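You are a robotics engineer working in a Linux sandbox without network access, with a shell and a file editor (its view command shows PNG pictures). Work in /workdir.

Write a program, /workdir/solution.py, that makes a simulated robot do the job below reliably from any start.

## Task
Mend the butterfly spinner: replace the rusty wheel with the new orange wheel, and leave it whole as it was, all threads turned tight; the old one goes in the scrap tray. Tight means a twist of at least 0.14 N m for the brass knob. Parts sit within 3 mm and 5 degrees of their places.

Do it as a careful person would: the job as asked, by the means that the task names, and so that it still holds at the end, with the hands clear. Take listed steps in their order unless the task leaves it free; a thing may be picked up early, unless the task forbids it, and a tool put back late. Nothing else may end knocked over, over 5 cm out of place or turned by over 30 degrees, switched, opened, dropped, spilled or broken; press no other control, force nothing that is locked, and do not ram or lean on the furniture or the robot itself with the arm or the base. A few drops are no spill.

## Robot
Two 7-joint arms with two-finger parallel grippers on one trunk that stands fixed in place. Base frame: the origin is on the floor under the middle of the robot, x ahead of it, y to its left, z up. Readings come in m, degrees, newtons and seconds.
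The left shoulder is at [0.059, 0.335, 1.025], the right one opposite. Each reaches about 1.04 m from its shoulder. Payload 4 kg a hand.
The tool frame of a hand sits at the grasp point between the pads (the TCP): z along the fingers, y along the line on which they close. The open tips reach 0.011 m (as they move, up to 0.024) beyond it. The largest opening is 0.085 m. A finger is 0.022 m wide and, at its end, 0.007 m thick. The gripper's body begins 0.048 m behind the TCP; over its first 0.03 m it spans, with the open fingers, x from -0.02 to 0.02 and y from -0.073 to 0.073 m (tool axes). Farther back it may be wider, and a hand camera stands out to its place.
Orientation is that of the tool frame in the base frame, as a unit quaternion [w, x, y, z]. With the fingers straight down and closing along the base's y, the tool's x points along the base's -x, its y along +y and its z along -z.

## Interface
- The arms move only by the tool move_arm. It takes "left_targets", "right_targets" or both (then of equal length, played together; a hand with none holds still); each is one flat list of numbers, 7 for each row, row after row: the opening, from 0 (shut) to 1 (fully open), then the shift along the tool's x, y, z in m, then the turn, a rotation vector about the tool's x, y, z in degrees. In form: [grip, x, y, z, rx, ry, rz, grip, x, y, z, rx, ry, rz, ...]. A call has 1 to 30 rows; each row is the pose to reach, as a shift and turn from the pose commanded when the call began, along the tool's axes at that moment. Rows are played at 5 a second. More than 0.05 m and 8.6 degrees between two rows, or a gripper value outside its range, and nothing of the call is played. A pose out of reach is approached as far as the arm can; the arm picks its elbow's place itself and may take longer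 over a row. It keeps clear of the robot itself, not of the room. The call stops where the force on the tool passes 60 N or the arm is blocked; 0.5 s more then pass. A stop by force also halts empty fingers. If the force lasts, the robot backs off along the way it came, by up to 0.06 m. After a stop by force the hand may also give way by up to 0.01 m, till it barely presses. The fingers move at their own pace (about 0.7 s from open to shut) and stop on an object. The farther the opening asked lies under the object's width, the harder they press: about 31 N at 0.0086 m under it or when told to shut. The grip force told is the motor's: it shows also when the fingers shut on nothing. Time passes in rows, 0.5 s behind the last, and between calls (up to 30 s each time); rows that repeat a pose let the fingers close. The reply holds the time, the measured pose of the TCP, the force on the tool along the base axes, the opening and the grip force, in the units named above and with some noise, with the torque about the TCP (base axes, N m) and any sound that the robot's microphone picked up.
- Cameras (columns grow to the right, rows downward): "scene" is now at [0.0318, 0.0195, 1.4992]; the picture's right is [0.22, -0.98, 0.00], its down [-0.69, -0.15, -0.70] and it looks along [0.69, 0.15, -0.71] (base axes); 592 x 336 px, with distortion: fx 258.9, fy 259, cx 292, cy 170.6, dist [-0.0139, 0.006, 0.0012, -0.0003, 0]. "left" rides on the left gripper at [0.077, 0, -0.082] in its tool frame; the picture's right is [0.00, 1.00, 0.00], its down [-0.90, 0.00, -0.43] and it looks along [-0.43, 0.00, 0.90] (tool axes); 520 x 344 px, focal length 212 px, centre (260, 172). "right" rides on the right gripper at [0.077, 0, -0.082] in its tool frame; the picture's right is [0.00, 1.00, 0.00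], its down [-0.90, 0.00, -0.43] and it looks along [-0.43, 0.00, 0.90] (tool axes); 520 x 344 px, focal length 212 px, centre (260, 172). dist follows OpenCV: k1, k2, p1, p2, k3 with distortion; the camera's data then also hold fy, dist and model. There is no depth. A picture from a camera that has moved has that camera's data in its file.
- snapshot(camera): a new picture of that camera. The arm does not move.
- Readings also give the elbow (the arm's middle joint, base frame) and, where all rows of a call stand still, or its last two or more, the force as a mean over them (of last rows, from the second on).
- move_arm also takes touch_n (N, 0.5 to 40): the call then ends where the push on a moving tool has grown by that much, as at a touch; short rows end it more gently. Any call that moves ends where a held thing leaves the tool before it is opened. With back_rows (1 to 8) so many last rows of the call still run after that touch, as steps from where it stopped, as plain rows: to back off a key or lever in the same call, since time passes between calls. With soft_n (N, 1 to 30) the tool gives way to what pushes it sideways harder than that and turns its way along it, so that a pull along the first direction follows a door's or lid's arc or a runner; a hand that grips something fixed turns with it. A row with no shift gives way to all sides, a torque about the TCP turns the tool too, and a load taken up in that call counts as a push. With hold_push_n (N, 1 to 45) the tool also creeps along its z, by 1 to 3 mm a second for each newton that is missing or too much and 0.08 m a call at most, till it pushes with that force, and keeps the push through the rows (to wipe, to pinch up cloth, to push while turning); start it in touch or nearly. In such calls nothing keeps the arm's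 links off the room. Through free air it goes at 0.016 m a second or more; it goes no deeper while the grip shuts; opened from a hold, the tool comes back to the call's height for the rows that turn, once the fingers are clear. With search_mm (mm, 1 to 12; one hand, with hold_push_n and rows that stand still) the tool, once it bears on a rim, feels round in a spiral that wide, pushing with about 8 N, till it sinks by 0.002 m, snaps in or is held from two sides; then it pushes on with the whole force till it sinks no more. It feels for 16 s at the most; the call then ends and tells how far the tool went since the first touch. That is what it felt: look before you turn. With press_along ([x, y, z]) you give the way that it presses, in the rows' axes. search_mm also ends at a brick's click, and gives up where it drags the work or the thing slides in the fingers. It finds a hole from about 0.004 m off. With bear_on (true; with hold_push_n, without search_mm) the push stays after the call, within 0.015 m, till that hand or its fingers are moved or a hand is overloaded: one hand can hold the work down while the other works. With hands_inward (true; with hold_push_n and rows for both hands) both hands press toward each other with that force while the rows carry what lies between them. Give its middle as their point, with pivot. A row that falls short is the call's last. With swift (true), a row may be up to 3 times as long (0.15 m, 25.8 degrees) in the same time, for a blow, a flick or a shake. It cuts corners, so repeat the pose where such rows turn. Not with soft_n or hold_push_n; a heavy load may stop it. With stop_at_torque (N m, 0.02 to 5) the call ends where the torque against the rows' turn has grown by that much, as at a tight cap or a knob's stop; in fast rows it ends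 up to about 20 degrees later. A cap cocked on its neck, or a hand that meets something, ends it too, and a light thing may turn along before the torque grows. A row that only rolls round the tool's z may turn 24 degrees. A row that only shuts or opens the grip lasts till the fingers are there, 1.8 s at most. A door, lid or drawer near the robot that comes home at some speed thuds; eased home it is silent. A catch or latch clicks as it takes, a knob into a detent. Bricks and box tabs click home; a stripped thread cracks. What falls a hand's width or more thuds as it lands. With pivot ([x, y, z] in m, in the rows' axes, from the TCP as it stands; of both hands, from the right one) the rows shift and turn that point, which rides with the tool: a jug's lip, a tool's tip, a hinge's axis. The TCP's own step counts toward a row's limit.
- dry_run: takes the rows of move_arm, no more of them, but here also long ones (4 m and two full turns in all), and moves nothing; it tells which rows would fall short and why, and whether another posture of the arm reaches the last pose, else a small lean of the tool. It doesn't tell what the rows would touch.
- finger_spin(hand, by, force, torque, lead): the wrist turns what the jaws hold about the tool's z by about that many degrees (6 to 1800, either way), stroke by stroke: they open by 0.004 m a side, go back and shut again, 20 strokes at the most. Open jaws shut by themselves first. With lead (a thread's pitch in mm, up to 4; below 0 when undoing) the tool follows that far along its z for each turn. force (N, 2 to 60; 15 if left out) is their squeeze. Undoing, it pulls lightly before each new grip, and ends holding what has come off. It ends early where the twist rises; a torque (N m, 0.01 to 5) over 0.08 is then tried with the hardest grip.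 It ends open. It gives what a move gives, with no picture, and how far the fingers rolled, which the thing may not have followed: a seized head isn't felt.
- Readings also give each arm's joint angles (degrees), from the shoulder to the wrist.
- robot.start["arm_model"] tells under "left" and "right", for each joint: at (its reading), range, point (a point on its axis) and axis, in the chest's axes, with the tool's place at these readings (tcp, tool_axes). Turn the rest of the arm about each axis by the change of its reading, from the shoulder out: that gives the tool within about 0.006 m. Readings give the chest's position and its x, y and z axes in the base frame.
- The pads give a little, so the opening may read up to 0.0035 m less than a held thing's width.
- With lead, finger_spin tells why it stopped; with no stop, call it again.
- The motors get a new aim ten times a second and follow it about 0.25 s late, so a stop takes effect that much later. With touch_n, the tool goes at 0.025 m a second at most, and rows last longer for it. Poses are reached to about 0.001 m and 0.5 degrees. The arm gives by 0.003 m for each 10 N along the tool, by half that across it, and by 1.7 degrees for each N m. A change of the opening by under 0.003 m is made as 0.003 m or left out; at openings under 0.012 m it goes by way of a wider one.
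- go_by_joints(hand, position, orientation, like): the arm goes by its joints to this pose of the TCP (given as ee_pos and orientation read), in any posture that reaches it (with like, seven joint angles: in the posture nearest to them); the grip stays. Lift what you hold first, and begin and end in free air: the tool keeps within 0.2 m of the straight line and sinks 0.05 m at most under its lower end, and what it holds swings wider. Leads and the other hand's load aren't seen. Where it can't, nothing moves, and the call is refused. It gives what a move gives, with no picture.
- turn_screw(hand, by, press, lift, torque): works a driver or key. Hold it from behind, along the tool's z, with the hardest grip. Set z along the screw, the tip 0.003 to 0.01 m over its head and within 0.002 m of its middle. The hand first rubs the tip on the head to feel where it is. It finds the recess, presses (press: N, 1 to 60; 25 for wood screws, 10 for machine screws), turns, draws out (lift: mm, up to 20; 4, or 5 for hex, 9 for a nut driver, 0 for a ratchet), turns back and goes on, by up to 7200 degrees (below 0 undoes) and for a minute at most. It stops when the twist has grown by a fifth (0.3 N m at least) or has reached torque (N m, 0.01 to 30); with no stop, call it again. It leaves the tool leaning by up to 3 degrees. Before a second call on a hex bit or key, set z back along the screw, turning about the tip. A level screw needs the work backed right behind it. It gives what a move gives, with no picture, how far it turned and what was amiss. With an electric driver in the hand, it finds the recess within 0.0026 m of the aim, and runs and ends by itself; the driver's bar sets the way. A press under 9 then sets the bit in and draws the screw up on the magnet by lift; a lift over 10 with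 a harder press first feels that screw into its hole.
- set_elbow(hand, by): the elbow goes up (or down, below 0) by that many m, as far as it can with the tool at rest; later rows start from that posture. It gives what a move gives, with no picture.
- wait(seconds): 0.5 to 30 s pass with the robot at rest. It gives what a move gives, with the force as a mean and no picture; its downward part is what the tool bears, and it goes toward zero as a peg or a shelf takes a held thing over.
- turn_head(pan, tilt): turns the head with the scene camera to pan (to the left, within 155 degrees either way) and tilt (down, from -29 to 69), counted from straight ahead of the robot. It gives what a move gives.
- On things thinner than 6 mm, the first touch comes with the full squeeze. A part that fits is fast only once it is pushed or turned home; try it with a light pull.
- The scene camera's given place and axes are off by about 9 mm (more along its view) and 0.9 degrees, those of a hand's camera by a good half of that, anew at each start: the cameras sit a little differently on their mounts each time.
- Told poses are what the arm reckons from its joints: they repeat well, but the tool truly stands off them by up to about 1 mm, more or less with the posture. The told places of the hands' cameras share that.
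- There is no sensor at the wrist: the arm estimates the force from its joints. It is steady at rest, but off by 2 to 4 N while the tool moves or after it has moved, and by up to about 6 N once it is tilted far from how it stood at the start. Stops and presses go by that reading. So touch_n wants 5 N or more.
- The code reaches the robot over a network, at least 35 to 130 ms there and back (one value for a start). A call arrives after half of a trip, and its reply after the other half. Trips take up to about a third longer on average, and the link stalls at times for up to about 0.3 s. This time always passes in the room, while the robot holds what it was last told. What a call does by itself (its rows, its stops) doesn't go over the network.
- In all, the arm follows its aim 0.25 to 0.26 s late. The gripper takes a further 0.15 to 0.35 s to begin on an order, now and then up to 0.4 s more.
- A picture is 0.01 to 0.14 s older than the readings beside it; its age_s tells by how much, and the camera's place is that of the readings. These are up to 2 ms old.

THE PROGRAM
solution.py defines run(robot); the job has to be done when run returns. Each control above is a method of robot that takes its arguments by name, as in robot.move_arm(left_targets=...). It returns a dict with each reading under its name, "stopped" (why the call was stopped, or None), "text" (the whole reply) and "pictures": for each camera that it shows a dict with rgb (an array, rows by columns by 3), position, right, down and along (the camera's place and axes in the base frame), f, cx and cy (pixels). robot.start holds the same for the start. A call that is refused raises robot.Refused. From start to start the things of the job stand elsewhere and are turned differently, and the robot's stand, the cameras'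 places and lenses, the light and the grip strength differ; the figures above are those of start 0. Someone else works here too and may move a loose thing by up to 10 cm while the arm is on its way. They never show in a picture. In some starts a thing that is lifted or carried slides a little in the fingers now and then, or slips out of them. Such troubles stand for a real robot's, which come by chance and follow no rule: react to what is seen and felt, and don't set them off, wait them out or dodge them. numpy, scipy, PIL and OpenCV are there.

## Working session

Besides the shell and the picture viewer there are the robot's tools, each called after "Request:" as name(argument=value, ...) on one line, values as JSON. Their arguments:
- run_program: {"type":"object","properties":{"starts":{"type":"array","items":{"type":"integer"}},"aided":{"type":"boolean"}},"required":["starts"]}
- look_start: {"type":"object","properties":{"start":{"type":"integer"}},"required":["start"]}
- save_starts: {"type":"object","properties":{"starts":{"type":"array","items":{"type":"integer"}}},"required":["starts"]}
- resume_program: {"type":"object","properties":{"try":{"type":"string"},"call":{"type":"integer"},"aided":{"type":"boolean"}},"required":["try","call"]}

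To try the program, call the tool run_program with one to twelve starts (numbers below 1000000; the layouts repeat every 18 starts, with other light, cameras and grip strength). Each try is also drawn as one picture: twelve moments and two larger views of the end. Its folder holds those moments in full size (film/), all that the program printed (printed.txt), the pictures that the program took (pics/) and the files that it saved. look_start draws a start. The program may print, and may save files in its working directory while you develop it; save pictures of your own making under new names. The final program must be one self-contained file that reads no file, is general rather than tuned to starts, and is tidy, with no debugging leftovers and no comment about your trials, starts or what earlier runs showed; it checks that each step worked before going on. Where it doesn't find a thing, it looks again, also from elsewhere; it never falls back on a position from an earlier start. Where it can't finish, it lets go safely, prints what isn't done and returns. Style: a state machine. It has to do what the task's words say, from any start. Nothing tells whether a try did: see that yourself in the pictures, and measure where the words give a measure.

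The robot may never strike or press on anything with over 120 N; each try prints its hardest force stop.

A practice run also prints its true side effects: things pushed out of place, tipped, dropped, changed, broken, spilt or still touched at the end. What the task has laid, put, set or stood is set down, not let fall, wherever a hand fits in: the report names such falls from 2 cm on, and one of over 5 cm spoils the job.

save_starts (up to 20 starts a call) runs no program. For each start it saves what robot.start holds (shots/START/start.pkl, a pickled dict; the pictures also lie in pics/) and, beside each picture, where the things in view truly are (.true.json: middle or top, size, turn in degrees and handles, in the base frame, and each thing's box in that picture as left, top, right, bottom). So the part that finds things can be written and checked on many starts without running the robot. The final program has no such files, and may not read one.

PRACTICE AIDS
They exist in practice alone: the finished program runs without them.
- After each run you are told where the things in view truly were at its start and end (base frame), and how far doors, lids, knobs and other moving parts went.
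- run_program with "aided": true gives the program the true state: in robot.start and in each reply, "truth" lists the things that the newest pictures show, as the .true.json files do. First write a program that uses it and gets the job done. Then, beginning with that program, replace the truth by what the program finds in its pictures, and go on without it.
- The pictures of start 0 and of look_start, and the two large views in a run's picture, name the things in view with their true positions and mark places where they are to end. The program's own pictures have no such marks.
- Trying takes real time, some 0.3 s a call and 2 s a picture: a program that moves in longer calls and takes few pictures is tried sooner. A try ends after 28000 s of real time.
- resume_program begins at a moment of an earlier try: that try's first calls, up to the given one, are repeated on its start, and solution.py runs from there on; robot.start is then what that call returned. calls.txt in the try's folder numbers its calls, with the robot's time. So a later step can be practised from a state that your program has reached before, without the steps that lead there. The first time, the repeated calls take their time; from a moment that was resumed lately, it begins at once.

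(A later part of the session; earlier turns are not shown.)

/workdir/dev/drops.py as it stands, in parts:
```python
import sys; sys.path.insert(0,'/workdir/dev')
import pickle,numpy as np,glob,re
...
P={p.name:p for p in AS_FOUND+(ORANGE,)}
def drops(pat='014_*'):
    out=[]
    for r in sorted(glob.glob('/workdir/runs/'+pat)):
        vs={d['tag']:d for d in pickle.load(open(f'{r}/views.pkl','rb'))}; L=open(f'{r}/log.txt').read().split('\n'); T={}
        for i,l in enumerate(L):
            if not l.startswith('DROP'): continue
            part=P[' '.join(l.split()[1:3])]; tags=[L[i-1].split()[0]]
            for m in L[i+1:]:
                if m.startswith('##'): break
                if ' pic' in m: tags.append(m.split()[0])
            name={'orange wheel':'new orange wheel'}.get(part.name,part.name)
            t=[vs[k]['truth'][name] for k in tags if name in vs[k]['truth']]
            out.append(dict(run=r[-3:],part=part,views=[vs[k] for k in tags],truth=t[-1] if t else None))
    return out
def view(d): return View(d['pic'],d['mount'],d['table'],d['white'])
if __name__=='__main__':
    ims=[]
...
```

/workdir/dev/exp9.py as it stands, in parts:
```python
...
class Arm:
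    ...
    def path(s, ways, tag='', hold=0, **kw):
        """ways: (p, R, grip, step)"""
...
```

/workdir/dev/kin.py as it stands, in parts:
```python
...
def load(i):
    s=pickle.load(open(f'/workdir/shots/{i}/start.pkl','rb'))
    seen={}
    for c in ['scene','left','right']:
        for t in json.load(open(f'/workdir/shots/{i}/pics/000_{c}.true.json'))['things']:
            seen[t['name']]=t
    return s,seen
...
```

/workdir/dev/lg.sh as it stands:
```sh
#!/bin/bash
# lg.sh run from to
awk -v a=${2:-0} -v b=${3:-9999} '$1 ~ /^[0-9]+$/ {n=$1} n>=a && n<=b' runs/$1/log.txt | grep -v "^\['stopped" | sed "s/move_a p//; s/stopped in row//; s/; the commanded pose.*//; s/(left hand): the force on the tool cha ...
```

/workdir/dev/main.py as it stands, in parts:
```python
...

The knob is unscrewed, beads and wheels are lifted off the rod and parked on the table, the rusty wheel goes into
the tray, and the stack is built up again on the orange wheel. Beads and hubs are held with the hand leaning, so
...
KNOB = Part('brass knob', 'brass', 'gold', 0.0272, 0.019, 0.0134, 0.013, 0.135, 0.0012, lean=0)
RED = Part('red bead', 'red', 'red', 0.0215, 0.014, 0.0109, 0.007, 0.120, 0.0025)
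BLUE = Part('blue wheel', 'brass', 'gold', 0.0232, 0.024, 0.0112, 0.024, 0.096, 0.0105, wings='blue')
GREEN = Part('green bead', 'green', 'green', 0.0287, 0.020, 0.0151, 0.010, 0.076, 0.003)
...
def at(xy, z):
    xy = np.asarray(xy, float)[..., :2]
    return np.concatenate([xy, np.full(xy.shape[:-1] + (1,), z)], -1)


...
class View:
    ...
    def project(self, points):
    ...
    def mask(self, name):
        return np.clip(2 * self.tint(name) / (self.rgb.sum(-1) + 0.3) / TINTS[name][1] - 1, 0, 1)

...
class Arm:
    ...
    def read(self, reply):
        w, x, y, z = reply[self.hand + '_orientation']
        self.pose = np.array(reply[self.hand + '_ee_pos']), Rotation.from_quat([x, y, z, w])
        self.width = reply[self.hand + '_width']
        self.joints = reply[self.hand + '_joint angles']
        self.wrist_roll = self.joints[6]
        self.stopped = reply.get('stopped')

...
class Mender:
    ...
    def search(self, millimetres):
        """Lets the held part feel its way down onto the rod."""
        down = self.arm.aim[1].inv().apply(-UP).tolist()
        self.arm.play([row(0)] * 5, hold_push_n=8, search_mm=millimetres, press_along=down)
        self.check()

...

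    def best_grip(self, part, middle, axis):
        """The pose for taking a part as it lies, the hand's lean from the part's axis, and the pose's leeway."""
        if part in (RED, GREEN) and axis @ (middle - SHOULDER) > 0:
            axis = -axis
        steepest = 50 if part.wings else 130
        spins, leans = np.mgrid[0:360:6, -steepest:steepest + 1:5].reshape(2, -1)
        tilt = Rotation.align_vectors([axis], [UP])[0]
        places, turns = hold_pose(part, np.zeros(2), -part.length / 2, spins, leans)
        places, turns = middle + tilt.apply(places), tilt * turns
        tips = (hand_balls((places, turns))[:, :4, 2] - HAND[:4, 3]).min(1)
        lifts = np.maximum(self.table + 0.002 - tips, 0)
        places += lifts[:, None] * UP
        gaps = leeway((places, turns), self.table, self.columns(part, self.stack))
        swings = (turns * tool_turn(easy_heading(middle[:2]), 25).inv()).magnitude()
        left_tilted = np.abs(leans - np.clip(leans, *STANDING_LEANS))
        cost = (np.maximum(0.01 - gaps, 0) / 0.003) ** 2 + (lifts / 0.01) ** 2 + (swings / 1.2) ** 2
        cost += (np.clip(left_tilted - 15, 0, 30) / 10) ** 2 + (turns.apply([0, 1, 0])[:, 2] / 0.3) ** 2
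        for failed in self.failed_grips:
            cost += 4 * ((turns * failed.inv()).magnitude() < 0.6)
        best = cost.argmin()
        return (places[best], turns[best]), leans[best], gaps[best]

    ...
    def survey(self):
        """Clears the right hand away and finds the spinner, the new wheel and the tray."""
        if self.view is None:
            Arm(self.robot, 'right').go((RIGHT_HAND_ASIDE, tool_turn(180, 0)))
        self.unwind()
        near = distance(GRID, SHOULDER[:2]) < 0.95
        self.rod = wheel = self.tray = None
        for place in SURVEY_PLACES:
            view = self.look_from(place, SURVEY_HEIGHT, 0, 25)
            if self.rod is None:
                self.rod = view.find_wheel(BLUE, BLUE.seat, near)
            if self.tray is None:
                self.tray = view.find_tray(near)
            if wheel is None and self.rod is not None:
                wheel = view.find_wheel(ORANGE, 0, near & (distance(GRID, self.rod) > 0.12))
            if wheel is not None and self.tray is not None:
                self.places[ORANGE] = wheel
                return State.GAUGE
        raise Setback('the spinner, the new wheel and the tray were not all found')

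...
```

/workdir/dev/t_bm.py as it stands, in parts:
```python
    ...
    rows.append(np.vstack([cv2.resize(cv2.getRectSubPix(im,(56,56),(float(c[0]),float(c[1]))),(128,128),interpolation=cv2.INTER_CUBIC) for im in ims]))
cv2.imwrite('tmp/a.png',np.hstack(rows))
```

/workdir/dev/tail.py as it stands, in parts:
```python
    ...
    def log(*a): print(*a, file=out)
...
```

```bash
cd /workdir; cat > dev/resc.py <<'E'
import sys; sys.path.insert(0,'/workdir/dev')
from drops import *
OFF={'new orange wheel':[0.015,-0.0034],'rusty wheel':[0.0168,-0.0018],'blue wheel':[0.015,-0.0013]}
def cases(pat):
    for r in sorted(glob.glob('/workdir/runs/'+pat)):
        vs={d['tag']:d for d in pickle.load(open(f'{r}/views.pkl','rb'))}
        for seg in open(f'{r}/log.txt').read().split('\n## '):
            if not seg.startswith('RESCUE'): continue
            L=seg.split('\n'); tags=[l.split()[0] for l in L if ' pic' in l[:16]]
            sk=[eval(l.split('= seek')[1]) for l in L if '= seek' in l]
            m=re.search(r'the (brass knob|\w+ bead|\w+ wheel)',seg); name=sk[0][0] if sk else m and m.group(1)
            if not name: continue
            tn={'orange wheel':'new orange wheel'}.get(name,name); t=[vs[k]['truth'][tn] for k in tags if tn in vs[k]['truth']]; t=t[-1] if t else None; c=None
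            if t:
                c=np.array(t['centre']); a=np.radians(t['yaw']); c[:2]-=np.array([[np.cos(a),-np.sin(a)],[np.sin(a),np.cos(a)]])@OFF.get(tn,[0,0])
            yield dict(run=r[-3:],part=P[name],views=[vs[k] for k in tags],truth=t,c=c,seek=sk[0] if sk else None,L=L)
if __name__=='__main__':
  for x in cases(sys.argv[1]):
    t,s,L=x['truth'],x['seek'],x['L']; rod=x['views'][0]['rod']
    g=[l.split('best_grip')[1].replace("'",'').replace(', ',' ') for l in L if 'best_grip' in l]; w=[l.split(' w ')[1].split()[0] for l in L if ' w ' in l]
    print(x['run'],x['views'][-1]['tag'],x['part'].name[:5],t and (np.round((x['c']-at(rod,0.74))*1e3).astype(int).tolist(),t['yaw'],t['tilt']),'err',t and s and np.round(np.array(s[1])-x['c']*1e3).astype(int),s and s[2],*(g if len(w)>5 else ['-']),[l[3:45] for l in L if l.startswith('!!')] or '',w[-2] if len(w)>5 else '')
E
python3 dev/resc.py '016_*' | sed "s/Setback('the //; s/, /,/g; s/  */ /g"
```

```text
108 67 brass ([142,-36,14],-2.0,90) err [ 0 -9 -2] [0.1,0.99,0.0] - 
108 87 brass ([143,-36,14],-2.0,90) err [ 0 -10 1] [0.0,1.0,0.0] (z [0.66 0.57 -0.48] y [-0.59 -0.0 -0.81] lean -125 gap 3.0) ["fingers did not close on the "] 0.0
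108 104 brass ([148,-22,11],50.0,123) err [ 1 -6 1] [0.0,0.0,1.0] - 
108 123 brass ([147,-22,11],50.0,123) err [ 1 -6 1] [0.0,0.0,1.0] - 
108 143 brass ([147,-22,11],50.0,123) err [ 1 -6 1] [0.0,0.0,1.0] - 
108 162 brass ([147,-22,11],50.0,123) err [ 1 -6 1] [0.0,0.0,1.0] (z [0.5 0.05 -0.87] y [0.1 -0.99 0.0] lean 30 gap 11.0) ["fingers did not close on the "] 30.3
108 179 brass ([152,-21,11],47.0,123) err [ 0 -7 1] [0.0,0.0,1.0] (z [0.43 -0.25 -0.87] y [-0.5 -0.87 0.0] lean 30 gap 16.0) ["fingers did not close on the "] 30.3
108 196 brass ([153,-19,11],37.0,122) err [ 2 -6 4] [0.0,0.0,1.0] (z [0.79 0.35 -0.5] y [0.41 -0.91 0.0] lean 60 gap 18.0) ["fingers did not close on the "] 30.3
108 213 brass ([153,-28,14],14.0,90) err [-146 129 -2] [-0.74,-0.67,0.0] (z [0.8 0.33 -0.5] y [0.58 -0.64 0.5] lean -35 gap 9.0) ["fingers did not close on the "] 0.0
108 231 brass ([153,-29,14],14.0,90) err [ 1 -9 1] [-0.21,0.98,0.0] (z [0.36 -0.65 -0.67] y [0.93 0.2 0.31] lean 45 gap 9.0) 27.9
108 251 red b ([175,259,7],-84.0,0) err [ 0 -2 2] [0.0,0.0,1.0] (z [0.49 0.1 -0.87] y [0.21 -0.98 0.0] lean 30 gap 11.0) 21.6
108 272 blue ([30,117,14],-61.0,0) err [1 1 1] [0.0,-0.12,0.99] (z [0.39 0.28 -0.88] y [0.41 -0.91 -0.11] lean 25 gap 10.0) 24.0
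108 293 green ([-98,116,10],-62.0,180) err [ 3 0 -1] [0.0,0.0,1.0] (z [0.42 0.04 -0.91] y [0.1 -0.99 0.0] lean 25 gap 26.0) 28.8
108 314 rusty ([0,-97,21],-78.0,12) err [ 2 0 -3] [-0.12,0.24,0.96] (z [0.09 -0.07 -0.99] y [-0.97 -0.22 -0.07] lean -10 gap 12.0) 23.1
108 335 brass ([7,215,14],-26.0,90) err [-2 -7 -5] [0.41,0.91,0.0] - ["brass knob is out of reach')"] 
108 345 brass ([8,215,14],-26.0,90) err [-3 -8 -2] [0.41,0.91,0.0] - ["brass knob is out of reach')"] 
108 355 brass ([8,215,14],-26.0,90) err [-3 -8 -2] [0.41,0.91,0.0] - ["brass knob is out of reach')"] 
108 365 brass ([7,215,14],-26.0,90) err [-3 -7 -5] [0.41,0.91,0.0] - ["brass knob is out of reach')"] 
108 375 brass ([8,215,14],-26.0,90) err [-2 -7 -5] [0.41,0.91,0.0] - ["brass knob is out of reach')"] 
108 385 brass ([7,215,14],-26.0,90) err [-2 -7 -5] [0.41,0.91,0.0] - ["brass knob is out of reach')"] 
112 70 brass ([27,108,14],118.0,90) err [8 4 2] [-0.91,-0.41,0.0] - 
112 90 brass ([28,107,14],118.0,90) err [7 4 5] [-0.91,-0.41,0.0] - 
112 109 brass ([28,108,14],116.0,90) err [-20 -17 8] [0.0,0.0,1.0] - 
112 129 brass ([28,108,14],116.0,90) err [-20 -17 8] [0.0,0.0,1.0] - 
112 148 brass ([27,109,14],116.0,90) err [-20 -17 8] [0.0,0.0,1.0] (z [0.17 -0.3 -0.94] y [-0.87 -0.5 0.0] lean 20 gap 7.0) ["fingers did not close on the "] 0.0
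112 166 brass ([29,108,14],117.0,90) err [-24 -20 8] [0.0,0.0,1.0] (z [-0.04 -0.34 -0.94] y [-0.99 0.1 0.0] lean 20 gap 5.0) ["fingers met something on the "] 45.2
112 181 brass ([29,108,14],117.0,90) err [-23 -19 5] [0.74,0.67,0.0] (z [-0.13 -0.12 -0.98] y [0.67 -0.74 0.0] lean 80 gap -7.0) ["fingers met something on the "] 45.2
112 196 brass ([28,108,14],117.0,90) err [-24 -17 8] [0.0,0.0,1.0] (z [0.0 0.0 -1.0] y [0.98 0.21 0.0] lean 0 gap 6.0) ["fingers did not close on the "] 0.0
112 214 brass ([30,108,14],117.0,90) err [-31 -23 5] [0.0,0.0,1.0] (z [-0.01 0.09 -1.0] y [0.99 0.1 0.0] lean 5 gap 7.0) ["fingers met something on the "] 45.2
112 229 brass ([30,108,14],117.0,90) err [-31 -20 5] [0.0,0.0,1.0] (z [0.17 -0.3 -0.94] y [-0.87 -0.5 0.0] lean 20 gap 4.0) ["fingers did not close on the "] 23.2
112 246 brass ([35,109,14],121.0,90) err [-40 -21 8] [0.0,0.0,1.0] (z [-0.05 -0.5 -0.87] y [0.99 -0.1 0.0] lean -30 gap 4.0) ["fingers met something on the "] 45.2
112 261 brass ([36,109,14],121.0,90) err [-37 -21 5] [0.0,0.0,1.0] (z [0.46 -0.2 -0.87] y [-0.41 -0.91 0.0] lean 30 gap -0.0) ["fingers did not close on the "] 22.9
112 279 brass ([36,109,14],121.0,90) err [-37 -21 5] [0.0,0.0,1.0] (z [-0.01 0.09 -1.0] y [0.99 0.1 0.0] lean 5 gap 7.0) ["fingers met something on the "] 45.2
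112 294 brass ([35,109,14],121.0,90) err [-37 -18 5] [0.0,0.0,1.0] (z [0.23 -0.25 -0.94] y [0.74 0.67 0.0] lean -20 gap 2.0) ["fingers did not close on the "] 23.6
112 311 brass ([37,110,14],121.0,90) err [-41 -22 -1] [0.0,0.0,1.0] (z [-0.02 0.09 -1.0] y [0.98 0.21 0.0] lean 5 gap 8.0) ["fingers met something on the "] 45.2
117 68 brass ([292,-150,14],169.0,90) err [ 0 -9 -5] [0.21,0.98,0.0] (z [0.54 -0.47 -0.7] y [0.73 -0.15 0.67] lean 70 gap 9.0) ["fingers did not close on the "] 0.0
117 85 brass ([310,-164,14],159.0,90) err [-1 -9 -5] [0.41,0.91,0.0] (z [0.64 -0.38 -0.67] y [0.61 -0.27 0.74] lean 85 gap 9.0) ["fingers did not close on the "] 0.0
117 102 brass ([329,-176,14],155.0,90) err [-2 -8 -5] [0.41,0.91,0.0] (z [0.66 -0.48 -0.58] y [0.54 -0.24 0.81] lean 80 gap 6.0) ["fingers did not close on the "] 0.0
117 119 brass ([345,-193,20],-95.0,63) err [-4 -9 -8] [0.67,0.74,0.0] (z [0.79 -0.25 -0.55] y [-0.44 0.39 -0.81] lean -110 gap 5.0) ["fingers did not close on the "] 0.0
117 136 brass ([364,-205,20],-88.0,58) err [ -2 -10 -8] [0.0,0.0,1.0] (z [0.88 -0.39 -0.26] y [-0.41 -0.91 0.0] lean 75 gap 5.0) ["fingers met something on the "] 45.1
117 152 brass ([363,-203,20],-88.0,58) err [-5 -7 -5] [0.0,0.0,1.0] (z [0.86 -0.38 -0.34] y [-0.41 -0.91 0.0] lean 70 gap 9.0) ["fingers did not close on the "] 31.5
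117 169 brass ([351,-218,17],-125.0,0) err [ 5 -5 -11] [0.0,0.0,1.0] (z [0.86 -0.38 -0.34] y [-0.41 -0.91 0.0] lean 70 gap 5.0) ["brass knob slipped out of the"] 0.0
117 189 brass ([391,-276,11],-154.0,123) err [-399 299 109] [0.0,0.0,1.0] - 
117 209 brass ([391,-275,11],-154.0,123) err [-379 275 91] [-0.95,-0.31,0.0] - 
117 228 brass ([391,-276,11],-154.0,123) err [-471 323 13] [0.0,0.0,1.0] - 
117 248 brass ([392,-276,11],-154.0,123) err [-471 323 13] [0.0,0.0,1.0] - 
117 269 brass ([391,-276,11],-154.0,123) err [-466 318 10] [0.74,-0.67,0.0] (z [0.07 0.47 -0.88] y [-0.61 -0.68 -0.41] lean 75 gap 9.0) ["fingers met something on the "] 45.1
117 284 brass ([391,-276,11],-154.0,123) err [-489 326 -2] [0.0,0.0,1.0] (z [0.42 -0.04 -0.91] y [-0.1 -0.99 0.0] lean 25 gap 22.0) ["fingers did not close on the "] 23.4
119 68 brass ([233,184,14],-134.0,90) err [ 6 -7 -1] [-0.74,0.67,0.0] (z [0.61 -0.46 -0.64] y [-0.67 -0.74 -0.1] lean -40 gap 10.0) 27.6
119 103 red b ([124,-5,10],124.0,90) err [ 0 -1 0] [0.81,0.59,0.0] (z [0.13 -0.77 -0.63] y [0.39 -0.54 0.74] lean -110 gap 1.0) ["fingers did not close on the "] 0.0
119 120 red b ([134,-24,10],-59.0,90) err [-1 -1 3] [0.81,0.59,0.0] - 
119 139 red b ([134,-24,10],-59.0,90) err [ 0 -1 0] [0.81,0.59,0.0] - 
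119 156 red b ([134,-24,10],-59.0,90) err [ 0 -1 0] [0.81,0.59,0.0] - 
119 176 red b ([134,-24,10],-59.0,90) err [-1 -1 3] [0.81,0.59,0.0] - 
119 195 red b ([134,-24,10],-59.0,90) err [-1 -1 3] [0.81,0.59,0.0] (z [0.64 0.59 -0.49] y [0.57 -0.79 -0.21] lean -30 gap 11.0) ["fingers did not close on the "] 0.0
119 213 red b ([134,-24,10],-59.0,90) err [-1 -1 3] [0.81,0.59,0.0] (z [0.4 0.17 -0.9] y [-0.58 0.8 -0.1] lean 65 gap 11.0) 22.0
119 234 blue ([-4,47,55],-130.0,51) err [ -2 -6 -21] [0.33,0.65,0.68] (z [-0.02 -0.13 -0.99] y [0.87 -0.48 0.04] lean 40 gap 11.0) 22.7
119 255 green ([21,438,14],22.0,90) err [ 1 -1 -1] [-0.41,0.91,0.0] (z [0.23 -0.27 -0.93] y [0.91 0.4 0.1] lean 70 gap 23.0) 30.1
119 276 rusty ([9,-77,24],-57.0,18) err [-2 2 10] [-0.12,-0.36,0.93] (z [0.3 0.5 -0.81] y [0.68 -0.71 -0.19] lean 15 gap 11.0) 23.4
119 327 orang ([-8,145,16],98.0,0) err [-1 -2 -3] [0.0,0.0,1.0] (z [0.48 0.43 -0.77] y [0.67 -0.74 0.0] lean 40 gap 10.0) 24.1
```

```bash
cd /workdir; cat > dev/t_k.py <<'E'
from resc import *
rows=[]
for x in cases('016_*'):
    if x['part'] is not KNOB or (x['run'],x['views'][-1]['tag']) not in [('108',k) for k in '67 104 179 196 335'.split()]+[('117',k) for k in '68 119 136 169'.split()]+[('112','70')]: continue
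    col=[]
    for k,d in enumerate(x['views']):
        V=view(d); c=V.project(x['c']); im=d['pic']['rgb'][:,:,::-1].copy(); n=40 if k==3 else 28
        col.append(cv2.resize(cv2.getRectSubPix(im,(n,n),(float(c[0]),float(c[1]))),(128,128),interpolation=cv2.INTER_CUBIC))
    col.append(cv2.resize(cv2.getRectSubPix(np.dstack([(V.mask('brass')*255).astype(np.uint8)]*3),(n,n),(float(c[0]),float(c[1]))),(128,128),interpolation=cv2.INTER_CUBIC))
    im=np.vstack(col); cv2.putText(im,f"{x['run']} {x['truth']['tilt']}",(3,15),0,0.5,(0,0,255),1); rows.append(im)
cv2.imwrite('tmp/a.png',np.hstack(rows))
E
python3 dev/t_k.py; dev/lg.sh 016_start119 68 86 200 | grep -v "^ = "
```

```text
 68 pic 
 69 167.0 [885.2,352.7,926.0] F [3.8,-0.3,1.7] w 45.1 j [-35,81,-88,50,60,48,37] e 1.09 
 70 168.6 [885.6,351.1,814.2] F [1.8,1.1,0.1] w 45.1 j [-36,90,-85,53,63,40,40] e 1.03 
 71 172.3 [903.7,337.6,765.3] F [0.9,2.3,1.2] w 45.5 j [-32,95,-86,46,64,39,44] e 0.99 t8 
 72 173.7 [903.5,337.1,765.5] F [1.9,2.2,2.3] w 27.6 j [-32,95,-86,46,64,39,44] e 0.99 
 73 176.3 [904.5,337.2,926.7] F [2.2,1.7,1.4] w 27.6 j [-31,82,-88,44,59,50,39] e 1.09 
## PARK brass knob
 74 179.5 [699.5,166.2,924.6] F [0.3,-0.7,-2.2] w 27.6 j [12,74,-58,4,54,113,-6] e 1.15 ['left hand out of reach,approached as far as the arm can: row 10 (row 10: joint 4 at its end (1 is at the shoul
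 75 180.8 wait p [699.8,166.6,924.1] F [0.5,-0.2,-1.8] w 27.6 j [12,74,-58,4,54,112,-6] e 1.15 {'seconds': 0.7} 
!! Setback('the arm stopped: out of reach')
## RECOVER brass knob
## PARK brass knob
 76 185.4 [601.6,556.6,809.5] F [0.5,1.2,0.3] w 27.6 j [-40,72,-57,47,47,93,-30] e 1.16 
 77 188.0 [603.0,557.3,771.9] F [0.6,1.9,-0.3] w 27.3 j [-40,75,-55,48,47,90,-30] e 1.14 t5 10 TOUCH
 78 190.2 [602.2,558.2,771.5] F [0.3,2.2,1.1] w 43.7 j [-40,75,-55,48,47,89,-30] e 1.14 
 79 191.2 [601.7,558.0,831.2] F [1.8,1.2,-0.4] w 43.7 j [-40,70,-56,46,44,95,-29] e 1.17 
 80 193.3 [548.6,524.1,948.3] F [0.8,0.5,-0.1] w 85.1 j [-51,25,-46,119,84,29,-91] e 1.41 
 81 pic brasknob [600,556,757] 17 0
## INSPECT 
 82 196.0 [667.2,149.3,948.6] F [-0.3,0.7,-0.4] w 85.1 j [-13,41,-55,99,81,42,-76] e 1.34 
 83 pic 
## TAKE 
 84 197.4 [671.1,149.8,924.7] F [2.5,-0.5,0.5] w 37.4 j [-12,44,-53,100,86,41,-80] e 1.33 
 85 198.2 [671.5,148.6,908.7] F [1.3,1.8,1.7] w 37.4 j [-11,45,-52,101,89,40,-83] e 1.33 
 86 199.6 [670.9,149.2,888.6] F [2.0,0.0,1.4] w 37.4 j [-10,46,-50,102,94,39,-88] e 1.32 t9 
```

View /workdir/tmp/a.png

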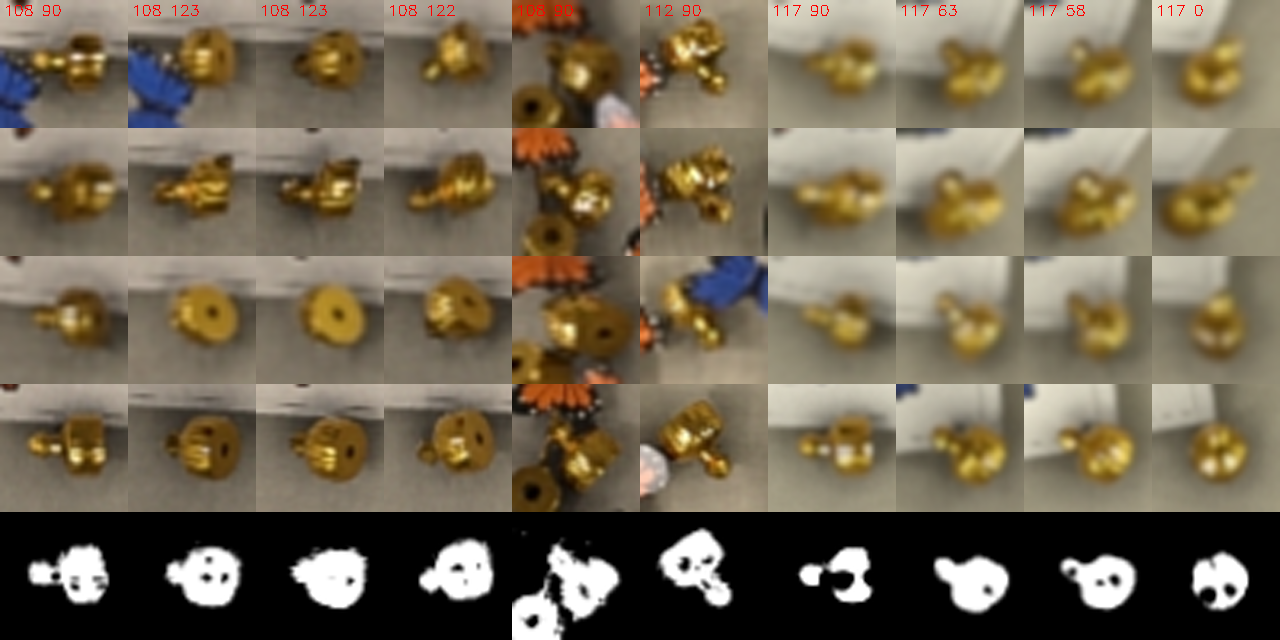

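```bash
cd /workdir && wc -l dev/main.py && sed -n 1,420p dev/main.py
```

```text
1133 dev/main.py
"""Mend the butterfly spinner with the left arm.

The knob is unscrewed, beads and wheels are lifted off the rod and parked on the table, the rusty wheel goes into
the tray, and the stack is built up again on the orange wheel. Beads and hubs are held with the hand leaning, so
that the rod passes in front of the palm and the hand camera looks straight down the bore. A part that slips is
sought from several sides, taken as it lies and stood up again.
Lengths are in m, angles in degrees, and the heights of parts count from the table top.
"""
from collections import Counter
from dataclasses import dataclass
from enum import Enum, auto

import cv2
import numpy as np
from scipy.ndimage import map_coordinates
from scipy.optimize import least_squares
from scipy.spatial.transform import Rotation


@dataclass(frozen=True)
class Part:
    name: str
    tint: str         # colour of its round body
    edge: str         # colour that shows this body's outline best
    width: float      # opening of the fingers that hold it
    length: float     # of its round body
    radius: float     # of its outline from above
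    outline: float    # height of that outline over its underside
    seat: float       # height of its underside on the rod
    hold: float       # height of the finger tips over its underside
    lean: float = 38  # of the hand that holds it
    wings: str = ''   # colour of its butterflies

    @property
    def span(self):
        return 0.095 if self.wings else 0.04


KNOB = Part('brass knob', 'brass', 'gold', 0.0272, 0.019, 0.0134, 0.013, 0.135, 0.0012, lean=0)
RED = Part('red bead', 'red', 'red', 0.0215, 0.014, 0.0109, 0.007, 0.120, 0.0025)
BLUE = Part('blue wheel', 'brass', 'gold', 0.0232, 0.024, 0.0112, 0.024, 0.096, 0.0105, wings='blue')
GREEN = Part('green bead', 'green', 'green', 0.0287, 0.020, 0.0151, 0.010, 0.076, 0.003)
RUSTY = Part('rusty wheel', 'rust', 'rust', 0.0232, 0.024, 0.0115, 0.024, 0.052, 0.0105, wings='rust')
ORANGE = Part('orange wheel', 'brass', 'gold', 0.0232, 0.024, 0.0112, 0.024, 0.052, 0.0105, wings='orange')
AS_FOUND = (RUSTY, GREEN, BLUE, RED, KNOB)
MENDED = (ORANGE, GREEN, BLUE, RED, KNOB)

# The spinner and the tray
TABLE_GUESS = 0.74
FOOT_RADIUS, FOOT_HEIGHT = 0.0695, 0.015
ROD_TIP, THREAD_START, PITCH = 0.144, 0.141, 0.001
WIRE_HEIGHT, WING_HEIGHT, WING_RADIUS, WHEEL_HEIGHT = 0.009, 0.02, 0.057, 0.035
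KNOB_HEIGHT, KNOB_NECK = 0.034, 0.005
TRAY_HALF, TRAY_FLOOR, TRAY_RIM = 0.115, 0.004, 0.025
TIGHT = 0.3

# The robot
SHOULDER = np.array([0.059, 0.335, 1.025])
WRIST_BACK, WRIST_NEAREST, WRIST_FARTHEST = 0.309, 0.27, 0.712
FULL_OPENING, HALF_PAD = 0.085, 0.011
CAMERA = np.array([0.077, 0.0, -0.082])
OPEN_CORNER, FINGER_THICKNESS = np.array([0.011, 0.0414, 0.008]), 0.008
EASY_POSTURE = [20, 10, 0, 98, 10, 52, -25]
RIGHT_HAND_ASIDE = np.array([0.40, -0.40, 1.15])
# Balls (x, y, z, radius) that fill the half-open hand in the tool frame; the first four are the finger tips
HAND = np.array([[x, y, 0.016, 0.005] for x in (-0.006, 0.006) for y in (-0.027, 0.027)]
                + [[0, side * y, z, radius] for side in (-1, 1) for y, z, radius in ((0.034, -0.015, 0.014),
                                                                                      (0.048, -0.058, 0.022))]
                + [[0, 0, -0.1, 0.042], [0, 0, -0.16, 0.05], [0, 0, -0.23, 0.055], [0.077, 0, -0.1, 0.03]])

# The way of working
LOOK_LEAN, STANDING_LEANS = 38, (-15, 55)
GRIP_DEPTH, STROKE = 0.0125, 300
CARRY_HEIGHT, LOOK_HEIGHT, CLOSE_HEIGHT, SURVEY_HEIGHT = 0.156, 0.32, 0.175, 0.45
SURVEY_PLACES = ((0.55, 0.2), (0.55, 0.5), (0.55, -0.05))
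MOST_REPEATS, MOST_STEPS = 6, 200

UP = np.array([0.0, 0.0, 1.0])
CELL = 0.003
GRID = np.moveaxis(np.mgrid[0.3:1.15:CELL, -0.65:1.0:CELL], 0, -1)

# Each tint: a measure of colour that is zero on grey, and the share of the brightness from which it is certain
TINTS = {
    'red': (lambda r, g, b: np.minimum(r - g, r - 2 * g + b), 0.3),
    'green': (lambda r, g, b: g - np.maximum(r, b), 0.2),
    'blue': (lambda r, g, b: b - np.maximum(r, g), 0.12),
    'brass': (lambda r, g, b: np.minimum(2 * (g - b) - 0.84 * (r - b), 2 * r - g - b), 0.1),
    'gold': (lambda r, g, b: (r + g - 2 * b) / (r + g + b + 0.25), None),
    'orange': (lambda r, g, b: r - g, 0.11),
    'rust': (lambda r, g, b: r - g, 0.055),
    'wire': (lambda r, g, b: 0.2 + r - b, None),
    'dark': (lambda r, g, b: 2 - np.minimum(np.minimum(r, g), b), None),
}


class Setback(Exception):
    """A step did not work."""


# ---------------------------------------------------------------- geometry

def unit(angle):
    angle = np.radians(angle)
    return np.stack([np.cos(angle), np.sin(angle)], -1)


def at(xy, z):
    xy = np.asarray(xy, float)[..., :2]
    return np.concatenate([xy, np.full(xy.shape[:-1] + (1,), z)], -1)


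def distance(a, b):
    return np.linalg.norm(np.subtract(a, b), axis=-1)


def wrap(angle, period=360):
    return (angle + period / 2) % period - period / 2


def tool_turn(heading, lean):
    """Fingers down and leaning toward the heading, with the camera on the far side."""
    return Rotation.from_euler('xyz', np.stack(np.broadcast_arrays(180, -lean, heading), -1), degrees=True)


def easy_heading(xy):
    """A heading that suits the arm: away from its shoulder, with the wrist a little bent."""
    away = np.asarray(xy) - SHOULDER[:2]
    return np.degrees(np.arctan2(away[..., 1], away[..., 0])) + 10


def finger_length(width):
    """How far the tips reach beyond the TCP at an opening."""
    return np.sqrt(0.05715 ** 2 - (width / 2 - 0.0051) ** 2) - 0.0327


def hold_point(part, lean):
    """The middle of a held part's underside, in the tool frame."""
    sin, cos = np.sin(np.radians(lean)), np.cos(np.radians(lean))
    drop = part.hold + GRIP_DEPTH * cos + HALF_PAD * np.abs(sin)
    return np.stack([-drop * sin, 0 * drop, finger_length(part.width) - GRIP_DEPTH + drop * cos], -1)


def hold_pose(part, xy, z, heading, lean=None):
    """The pose that holds a part upright with its underside at this place."""
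    lean = part.lean if lean is None else lean
    turn = tool_turn(heading, lean)
    return at(xy, z) - turn.apply(hold_point(part, lean)), turn


def look_pose(xy, z, heading, lean=LOOK_LEAN):
    """The pose that puts the hand camera at this place."""
    turn = tool_turn(heading, lean)
    return at(xy, z) - turn.apply(CAMERA), turn


def hand_balls(poses):
    return poses[0][:, None] + np.einsum('pij,bj->pbi', poses[1].as_matrix(), HAND[:, :3])


def leeway(poses, table, columns):
    """For each pose, the hand's gap to the table and to columns (x, y, radius, height), or the arm's reach to spare."""
    balls = hand_balls(poses) - table * UP
    gaps = [(balls[..., 2] - HAND[:, 3])[:, 4:].min(1)]
    for x, y, radius, height in columns:
        gaps.append((np.maximum(distance(balls[..., :2], (x, y)) - radius, balls[..., 2] - height) - HAND[:, 3]).min(1))
    for rise in (0, CARRY_HEIGHT):
        stretch = distance(poses[0] + rise * UP - poses[1].apply([0, 0, WRIST_BACK]), SHOULDER)
        gaps += [WRIST_FARTHEST - stretch, stretch - WRIST_NEAREST]
    return np.min(gaps, 0)


# ---------------------------------------------------------------- seeing

def sample(image, pixels):
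    return cv2.remap(image, pixels.astype(np.float32), None, cv2.INTER_LINEAR)


def blur(image, sigma):
    return cv2.GaussianBlur(image.astype(np.float32), (0, 0), sigma)


def steepest_falls(image, pixels, normals, reach):
    """Where the image falls most steeply along each normal, in pixels, and by how much."""
    offsets = np.arange(-reach - 0.75, reach + 0.8, 0.25)
    profile = sample(image, pixels[:, None] + offsets[:, None] * normals[:, None])
    fall = cv2.GaussianBlur(profile[:, :-6] - profile[:, 6:], (9, 1), 1.5)
    best = fall.argmax(1)
    inner = np.clip(best, 1, fall.shape[1] - 2)
    a, b, c = (fall[np.arange(len(fall)), inner + k] for k in (-1, 0, 1))
    shift = offsets[inner + 3] + 0.25 * np.clip((c - a) / (2 * (2 * b - a - c) + 1e-9), -1, 1)
    return shift, np.where(best == inner, np.maximum(b, 0), 0)


@dataclass
class Circle:
    middle: np.ndarray
    radius: float
    seen: float          # share of the outline that was found
    pixels: np.ndarray


class View:
    """A picture and its camera. Colours are scaled so that the table is a neutral grey."""

    def __init__(self, picture, mount, table, white=None):
        self.picture, self.table = picture, table
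        self.remount(mount)
        self.white = self.table_colour() if white is None else white
        self.rgb = picture['rgb'].astype(np.float32) / self.white

    def remount(self, mount):
        """Corrects the told camera by a shift and a turn in its own axes."""
        told = Rotation.from_matrix(np.array([self.picture[k] for k in ('right', 'down', 'along')]).T)
        self.position = self.picture['position'] + told.apply(mount[:3])
        self.axes = (told * Rotation.from_rotvec(mount[3:])).as_matrix()

    def project(self, points):
        lens = self.picture
        local = (points - self.position) @ self.axes
        x, y = (np.clip(local[..., k] / np.maximum(local[..., 2], 1e-3), -3, 3) for k in (0, 1))
        k1, k2, p1, p2, k3 = lens.get('dist', np.zeros(5))
        rr = x * x + y * y
        gain = 1 + rr * (k1 + rr * (k2 + rr * k3))
        u = x * gain + 2 * p1 * x * y + p2 * (rr + 2 * x * x)
        v = y * gain + 2 * p2 * x * y + p1 * (rr + 2 * y * y)
        return np.stack([lens['cx'] - 0.5 + lens['f'] * u, lens['cy'] - 0.5 + lens.get('fy', lens['f']) * v], -1)

    def pixels(self, xy, height):
        return self.project(at(xy, self.table + height))

    def places(self, pixels, height):
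        """Where the rays of these pixels meet a level plane."""
        lens = self.picture
        matrix = np.array([[lens['f'], 0, lens['cx'] - 0.5], [0, lens.get('fy', lens['f']), lens['cy'] - 0.5],
                           [0, 0, 1]])
        rays = at(cv2.undistortPoints(pixels.reshape(-1, 1, 2), matrix, lens.get('dist'))[:, 0], 1) @ self.axes.T
        return self.position[:2] + rays[:, :2] * (self.table + height - self.position[2]) / rays[:, 2:]

    def level(self, image, xy, height):
        """The image's values at places of a level plane."""
        return sample(image, self.pixels(xy, height))

    def table_colour(self):
        """The commonest bright colour within the arm's reach."""
        near = GRID[(GRID[..., 0] > 0.5) & (distance(GRID, SHOULDER[:2]) < 0.85)][None, ::3]
        colours = self.level(blur(self.picture['rgb'], 2), near, 0)[0] + 1
        colours = colours[colours.sum(1) > 0.7 * np.percentile(colours.sum(1), 80)]
        chroma = np.log(colours[:, [0, 2]] / colours[:, [1]])
        counts, xs, ys = np.histogram2d(*chroma.T, bins=150, range=[[-0.75, 0.75]] * 2)
        i, j = np.unravel_index(blur(counts, 1.5).argmax(), counts.shape)
        return np.median(colours[np.abs(chroma - [xs[i], ys[j]] - 0.005).max(1) < 0.03], 0)

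    def tint(self, name):
        return np.maximum(TINTS[name][0](*np.moveaxis(self.rgb, -1, 0)), 0)

    def mask(self, name):
        return np.clip(2 * self.tint(name) / (self.rgb.sum(-1) + 0.3) / TINTS[name][1] - 1, 0, 1)

    def shades(self, height):
        """Brightness, green over red and blue over green on the grid."""
        r, g, b = np.moveaxis(self.level(blur(self.rgb, 1.5), GRID, height), -1, 0)
        light = (r + g + b) / 3
        return light, (g - r) / (light + 1e-3), (b - g) / (light + 1e-3)

    def bare_table(self):
        light, green, blue = self.shades(0)
        return (light > 0.35) & (np.abs(blur(green, 1.5)) < 0.03) & (np.abs(blur(blue, 1.5)) < 0.032)

    def circle(self, tint, guess, height, radius, reach, sized=False):
        """Fits a level round outline near guess; with sized, its radius stays as given."""
        image = self.tint(tint)
        pixel = distance(at(guess, self.table + height), self.position) / self.picture['f']
        around = unit(np.arange(0, 360, 4))
        steps = np.arange(-reach, reach + pixel / 2, pixel)
        middles = guess + np.stack(np.meshgrid(steps, steps), -1).reshape(-1, 2)
        inside, outside = (self.level(image, middles[:, None] + (radius + side * pixel) * around, height)
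                           for side in (-1.5, 1.5))
        middle = middles[np.sqrt(np.maximum(inside - outside, 0)).sum(1).argmax()]
        design = np.c_[around, np.full(len(around), 0.0 if sized else 1.0)]
        for span in (2.5, 2, 1.5):
            rim = self.pixels(middle + radius * around, height)
            outward = self.pixels(middle + (radius + pixel) * around, height) - rim
            shift, strength = steepest_falls(image, rim, outward, span)
            weight = np.minimum(strength / (np.percentile(strength, 75) + 1e-6), 1) * (strength > 0.03)
            change = np.zeros(3)
            for scale in (2, 1, 0.6, 0.6):
                w = (weight / (1 + ((shift - design @ change) / scale) ** 2)) ** 2
                change = np.linalg.solve(design.T @ (design * w[:, None]) + 0.01 * np.eye(3), design.T @ (w * shift))
            middle, radius = middle + pixel * change[:2], radius + pixel * change[2]
        good = (np.abs(shift - design @ change) < 0.7) & (weight > 0.25)
        return Circle(middle, radius, good.mean(), (rim + shift[:, None] * outward)[good])

    def foot(self, guess, reach=0.006):
        """The middle of the spinner's foot, or None."""
        found = self.circle('dark', guess, FOOT_HEIGHT, FOOT_RADIUS, reach, sized=True)
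        inside = self.level(self.rgb, found.middle + 0.9 * FOOT_RADIUS * unit(np.arange(0, 360, 5))[None], FOOT_HEIGHT)
        return found.middle if found.seen > 0.2 and np.median(inside.min(-1)) < 0.6 else None

    def body(self, part, guess, bottom, reach, least_seen=0.6):
        """The middle of an upright part's round body, or None."""
        found = self.circle(part.edge, guess, bottom + part.outline, part.radius, reach)
        return found.middle if found.seen > least_seen and abs(found.radius / part.radius - 1) < 0.13 else None

    def finger_corner(self, image, pose, side, reach):
        """The pixel of a fully open finger's front corner in an image of darkness, and the share of its edges found."""
        def pixel(points):
            return self.project(pose[0] + pose[1].apply((OPEN_CORNER + points) * [1, side, 1]))

        edges = (([0, 0.0015, 0], [0, 0.0065, 0]), ([-0.002, 0, 0], [-0.018, 0, 0]),
                 ([0, FINGER_THICKNESS, -0.002], [0, FINGER_THICKNESS, -0.009]))
        points, normals = [], []
        for ends in edges:
            line = pixel(np.linspace(*ends, 10))
            normal = (line[-1] - line[0])[::-1] * [1, -1] / distance(line[-1], line[0])
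            points.append(line)
            normals.append(np.tile(normal * np.sign(normal @ (line[0] - pixel([0, 0.002, -0.01]))), (10, 1)))
        points, normals = np.vstack(points), np.vstack(normals)
        shifts = np.mgrid[-reach:reach + 1, -reach:reach + 1].reshape(2, -1).T
        inside, outside = (sample(image, shifts[:, None] + points + step * normals) for step in (-1.2, 1.2))
        shift = shifts[np.sqrt(np.maximum(inside - outside, 0)).sum(1).argmax()]
        offset, strength = steepest_falls(image, points + shift, normals, 2)
        found = strength > 0.05
        fit = least_squares(lambda d: (normals @ d - offset) * found, np.zeros(2), loss='cauchy', f_scale=0.3)
        return pixel(np.zeros(3)) + shift + fit.x, np.mean(found & (np.abs(fit.fun) < 0.7))

    def calibrate(self, finger_image, pose, guess):
        """From over the whole spinner: the camera's mount, the rod's place and the table's height, or None."""
        knob_height = KNOB.seat + KNOB.outline
        corners = pose[0] + pose[1].apply(OPEN_CORNER * [[1, -1, 1], [1, 1, 1]])

        def misfit(x):
            self.remount(x[:6])
            self.table = x[8]
            knob_radii = distance(self.places(knob.pixels, knob_height), x[6:8])
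            foot_radii = distance(self.places(foot.pixels, FOOT_HEIGHT), x[6:8])
            return np.r_[3 * (self.project(corners) - [pixel for pixel, _ in fingers]).ravel(),
                         (knob_radii - knob_radii.mean()) / 0.0008, (foot_radii - FOOT_RADIUS) / 0.0014, x[:6] / 0.03]

        x = np.r_[np.zeros(6), guess, self.table]
        self.remount(x[:6])
        for reach, least_seen in ((25, 0.4), (4, 0.4), (3, 0.75)):
            fingers = [self.finger_corner(finger_image, pose, side, reach) for side in (-1, 1)]
            knob = self.circle(KNOB.tint, x[6:8], knob_height, KNOB.radius, reach * 0.001)
            foot = max((self.circle('dark', knob.middle, FOOT_HEIGHT, FOOT_RADIUS * size, 0.008)
                        for size in (0.96, 1, 1.04)), key=lambda circle: circle.seen)
            if knob.seen < 0.5 or foot.seen < 0.25 or min(seen for _, seen in fingers) < least_seen:
                return None
            x = least_squares(misfit, x, x_scale=1e-3).x
            misfit(x)
        return (x[:6], x[6:8], x[8]) if np.abs(x[:3]).max() < 0.025 and np.abs(x[3:6]).max() < 0.05 else None

    def find_wheel(self, part, bottom, allowed):
        """The rough middle of three butterflies, or None."""
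        wings = blur(self.level(self.mask(part.wings), GRID, bottom + WING_HEIGHT), 0.012 / CELL)
        shifted = [np.roll(wings, -np.rint(WING_RADIUS * unit(angle) / CELL).astype(int), (0, 1))
                   for angle in range(0, 360, 10)]
        peaks = [np.sqrt(np.maximum(shifted[k] - shifted[(k + 6) % 36], 0)) for k in range(36)]
        score = np.max([sum(peaks[k::12]) for k in range(12)], 0) * allowed
        return GRID.reshape(-1, 2)[score.argmax()] if score.max() > 1.5 else None

    def find_small(self, part, allowed):
        """The rough middle of a bead or the knob on the table, or None."""
        mask = self.level(self.mask(part.tint), GRID, part.outline)
        score = (blur(mask, 0.6 * part.radius / CELL) - blur(mask, 2.5 * part.radius / CELL)) * allowed
        return GRID.reshape(-1, 2)[score.argmax()] if score.max() > 0.25 else None

    def find_tray(self, allowed):
        """The middle of the square of cool grey, or None."""
        light, green, blue = self.shades(TRAY_RIM / 2)
        plain = (light > 0.4) & (np.abs(green - 0.04) < 0.1) & (np.abs(blue - 0.04) < 0.1)
        grey = (np.clip((green - 0.035) / 0.015, -1, 1) * plain).astype(np.float32)
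        offsets = np.moveaxis(np.mgrid[-70:71, -70:71], 0, -1) * CELL
        score = np.zeros_like(grey)
        for yaw in range(0, 90, 6):
            size = np.maximum(np.abs(offsets @ unit(yaw)), np.abs(offsets @ unit(yaw + 90)))
            inside, band = size < TRAY_HALF, (size >= TRAY_HALF) & (size < TRAY_HALF + 0.025)
            score = np.maximum(score, cv2.filter2D(grey, -1, inside / inside.sum() - band / band.sum()) * allowed)
        return GRID.reshape(-1, 2)[score.argmax()] if score.max() > 0.7 else None

    def wing_moment(self, part, middle, bottom):
        """How strongly a wheel's butterflies show round this middle, and the rough direction of one."""
        angles = np.arange(0, 360, 2)
        ring = middle + np.linspace(0.04, 0.08, 20)[:, None, None] * unit(angles)
        wings = self.level(self.mask(part.wings), ring, bottom + WING_HEIGHT)
        moment = np.mean(wings * np.exp(3j * np.radians(angles)))
        return abs(moment), np.angle(moment, deg=True) / 3

    def wheel_yaw(self, part, middle, bottom):
        """The direction of one of a wheel's three wires."""
        rough = self.wing_moment(part, middle, bottom)[1]
        turns = np.arange(-14, 14.1, 0.5)
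        angles = (rough + np.array([0, 120, 240])[:, None] + turns).ravel()
        ring = middle + np.linspace(0.022, 0.034, 15)[:, None, None] * unit(angles)
        wires = self.level(self.tint('wire'), ring, bottom + WIRE_HEIGHT).reshape(-1, len(turns)).mean(0)
        wires = np.maximum(wires - 0.6 * np.median(wires) - 0.4 * wires.max(), 0)
        return rough + wires @ turns / (wires.sum() + 1e-9)

    def on_rod(self, part, rod):
        """Whether a wheel is on the rod, or a bead or the knob is on top of it."""
        if part.wings:
            return self.wing_moment(part, rod, part.seat)[0] > 0.05
        ring = rod + part.radius * np.array([0.78, 0.88])[:, None, None] * unit(np.arange(0, 360, 10))
        return self.level(self.mask(part.tint), ring, part.seat + part.outline).mean() > 0.45

    def patches(self, tint, radius, points):
        """How well the picture shows a patch of this colour and size at each point."""
        mask, size = self.mask(tint), radius * self.picture['f'] / (self.position[2] - self.table)
        image = np.sqrt(np.maximum(blur(mask, 0.6 * size) - blur(mask, 2 * size), 0))
        return map_coordinates(image, np.moveaxis(self.project(points), -1, 0)[::-1], order=1)

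    def lie(self, part, middle):
        """The middle and the axis of a bead or the knob: it stands unless its shape from above has a direction."""
        offsets = np.moveaxis(np.mgrid[-35:36, -35:36], 0, -1) * 0.001
        mask = 2 * self.level(self.mask(part.tint), middle[:2] + offsets, middle[2] - self.table) - 1
        near, azimuths, scores = distance(offsets, 0) < 0.012, np.arange(0, 360, 6), []
        for azimuth in azimuths:
            along, across = offsets @ unit(azimuth), np.abs(offsets @ unit(azimuth + 90))
            neck = (along > 0) & (along < KNOB_HEIGHT - KNOB.length / 2) & (across < KNOB_NECK) & (part is KNOB)
            shape = neck | ((2 * along / part.length) ** 4 + (across / part.radius) ** 4 < 1)
            scores.append(cv2.filter2D(mask, -1, shape / shape.sum())[near])
```

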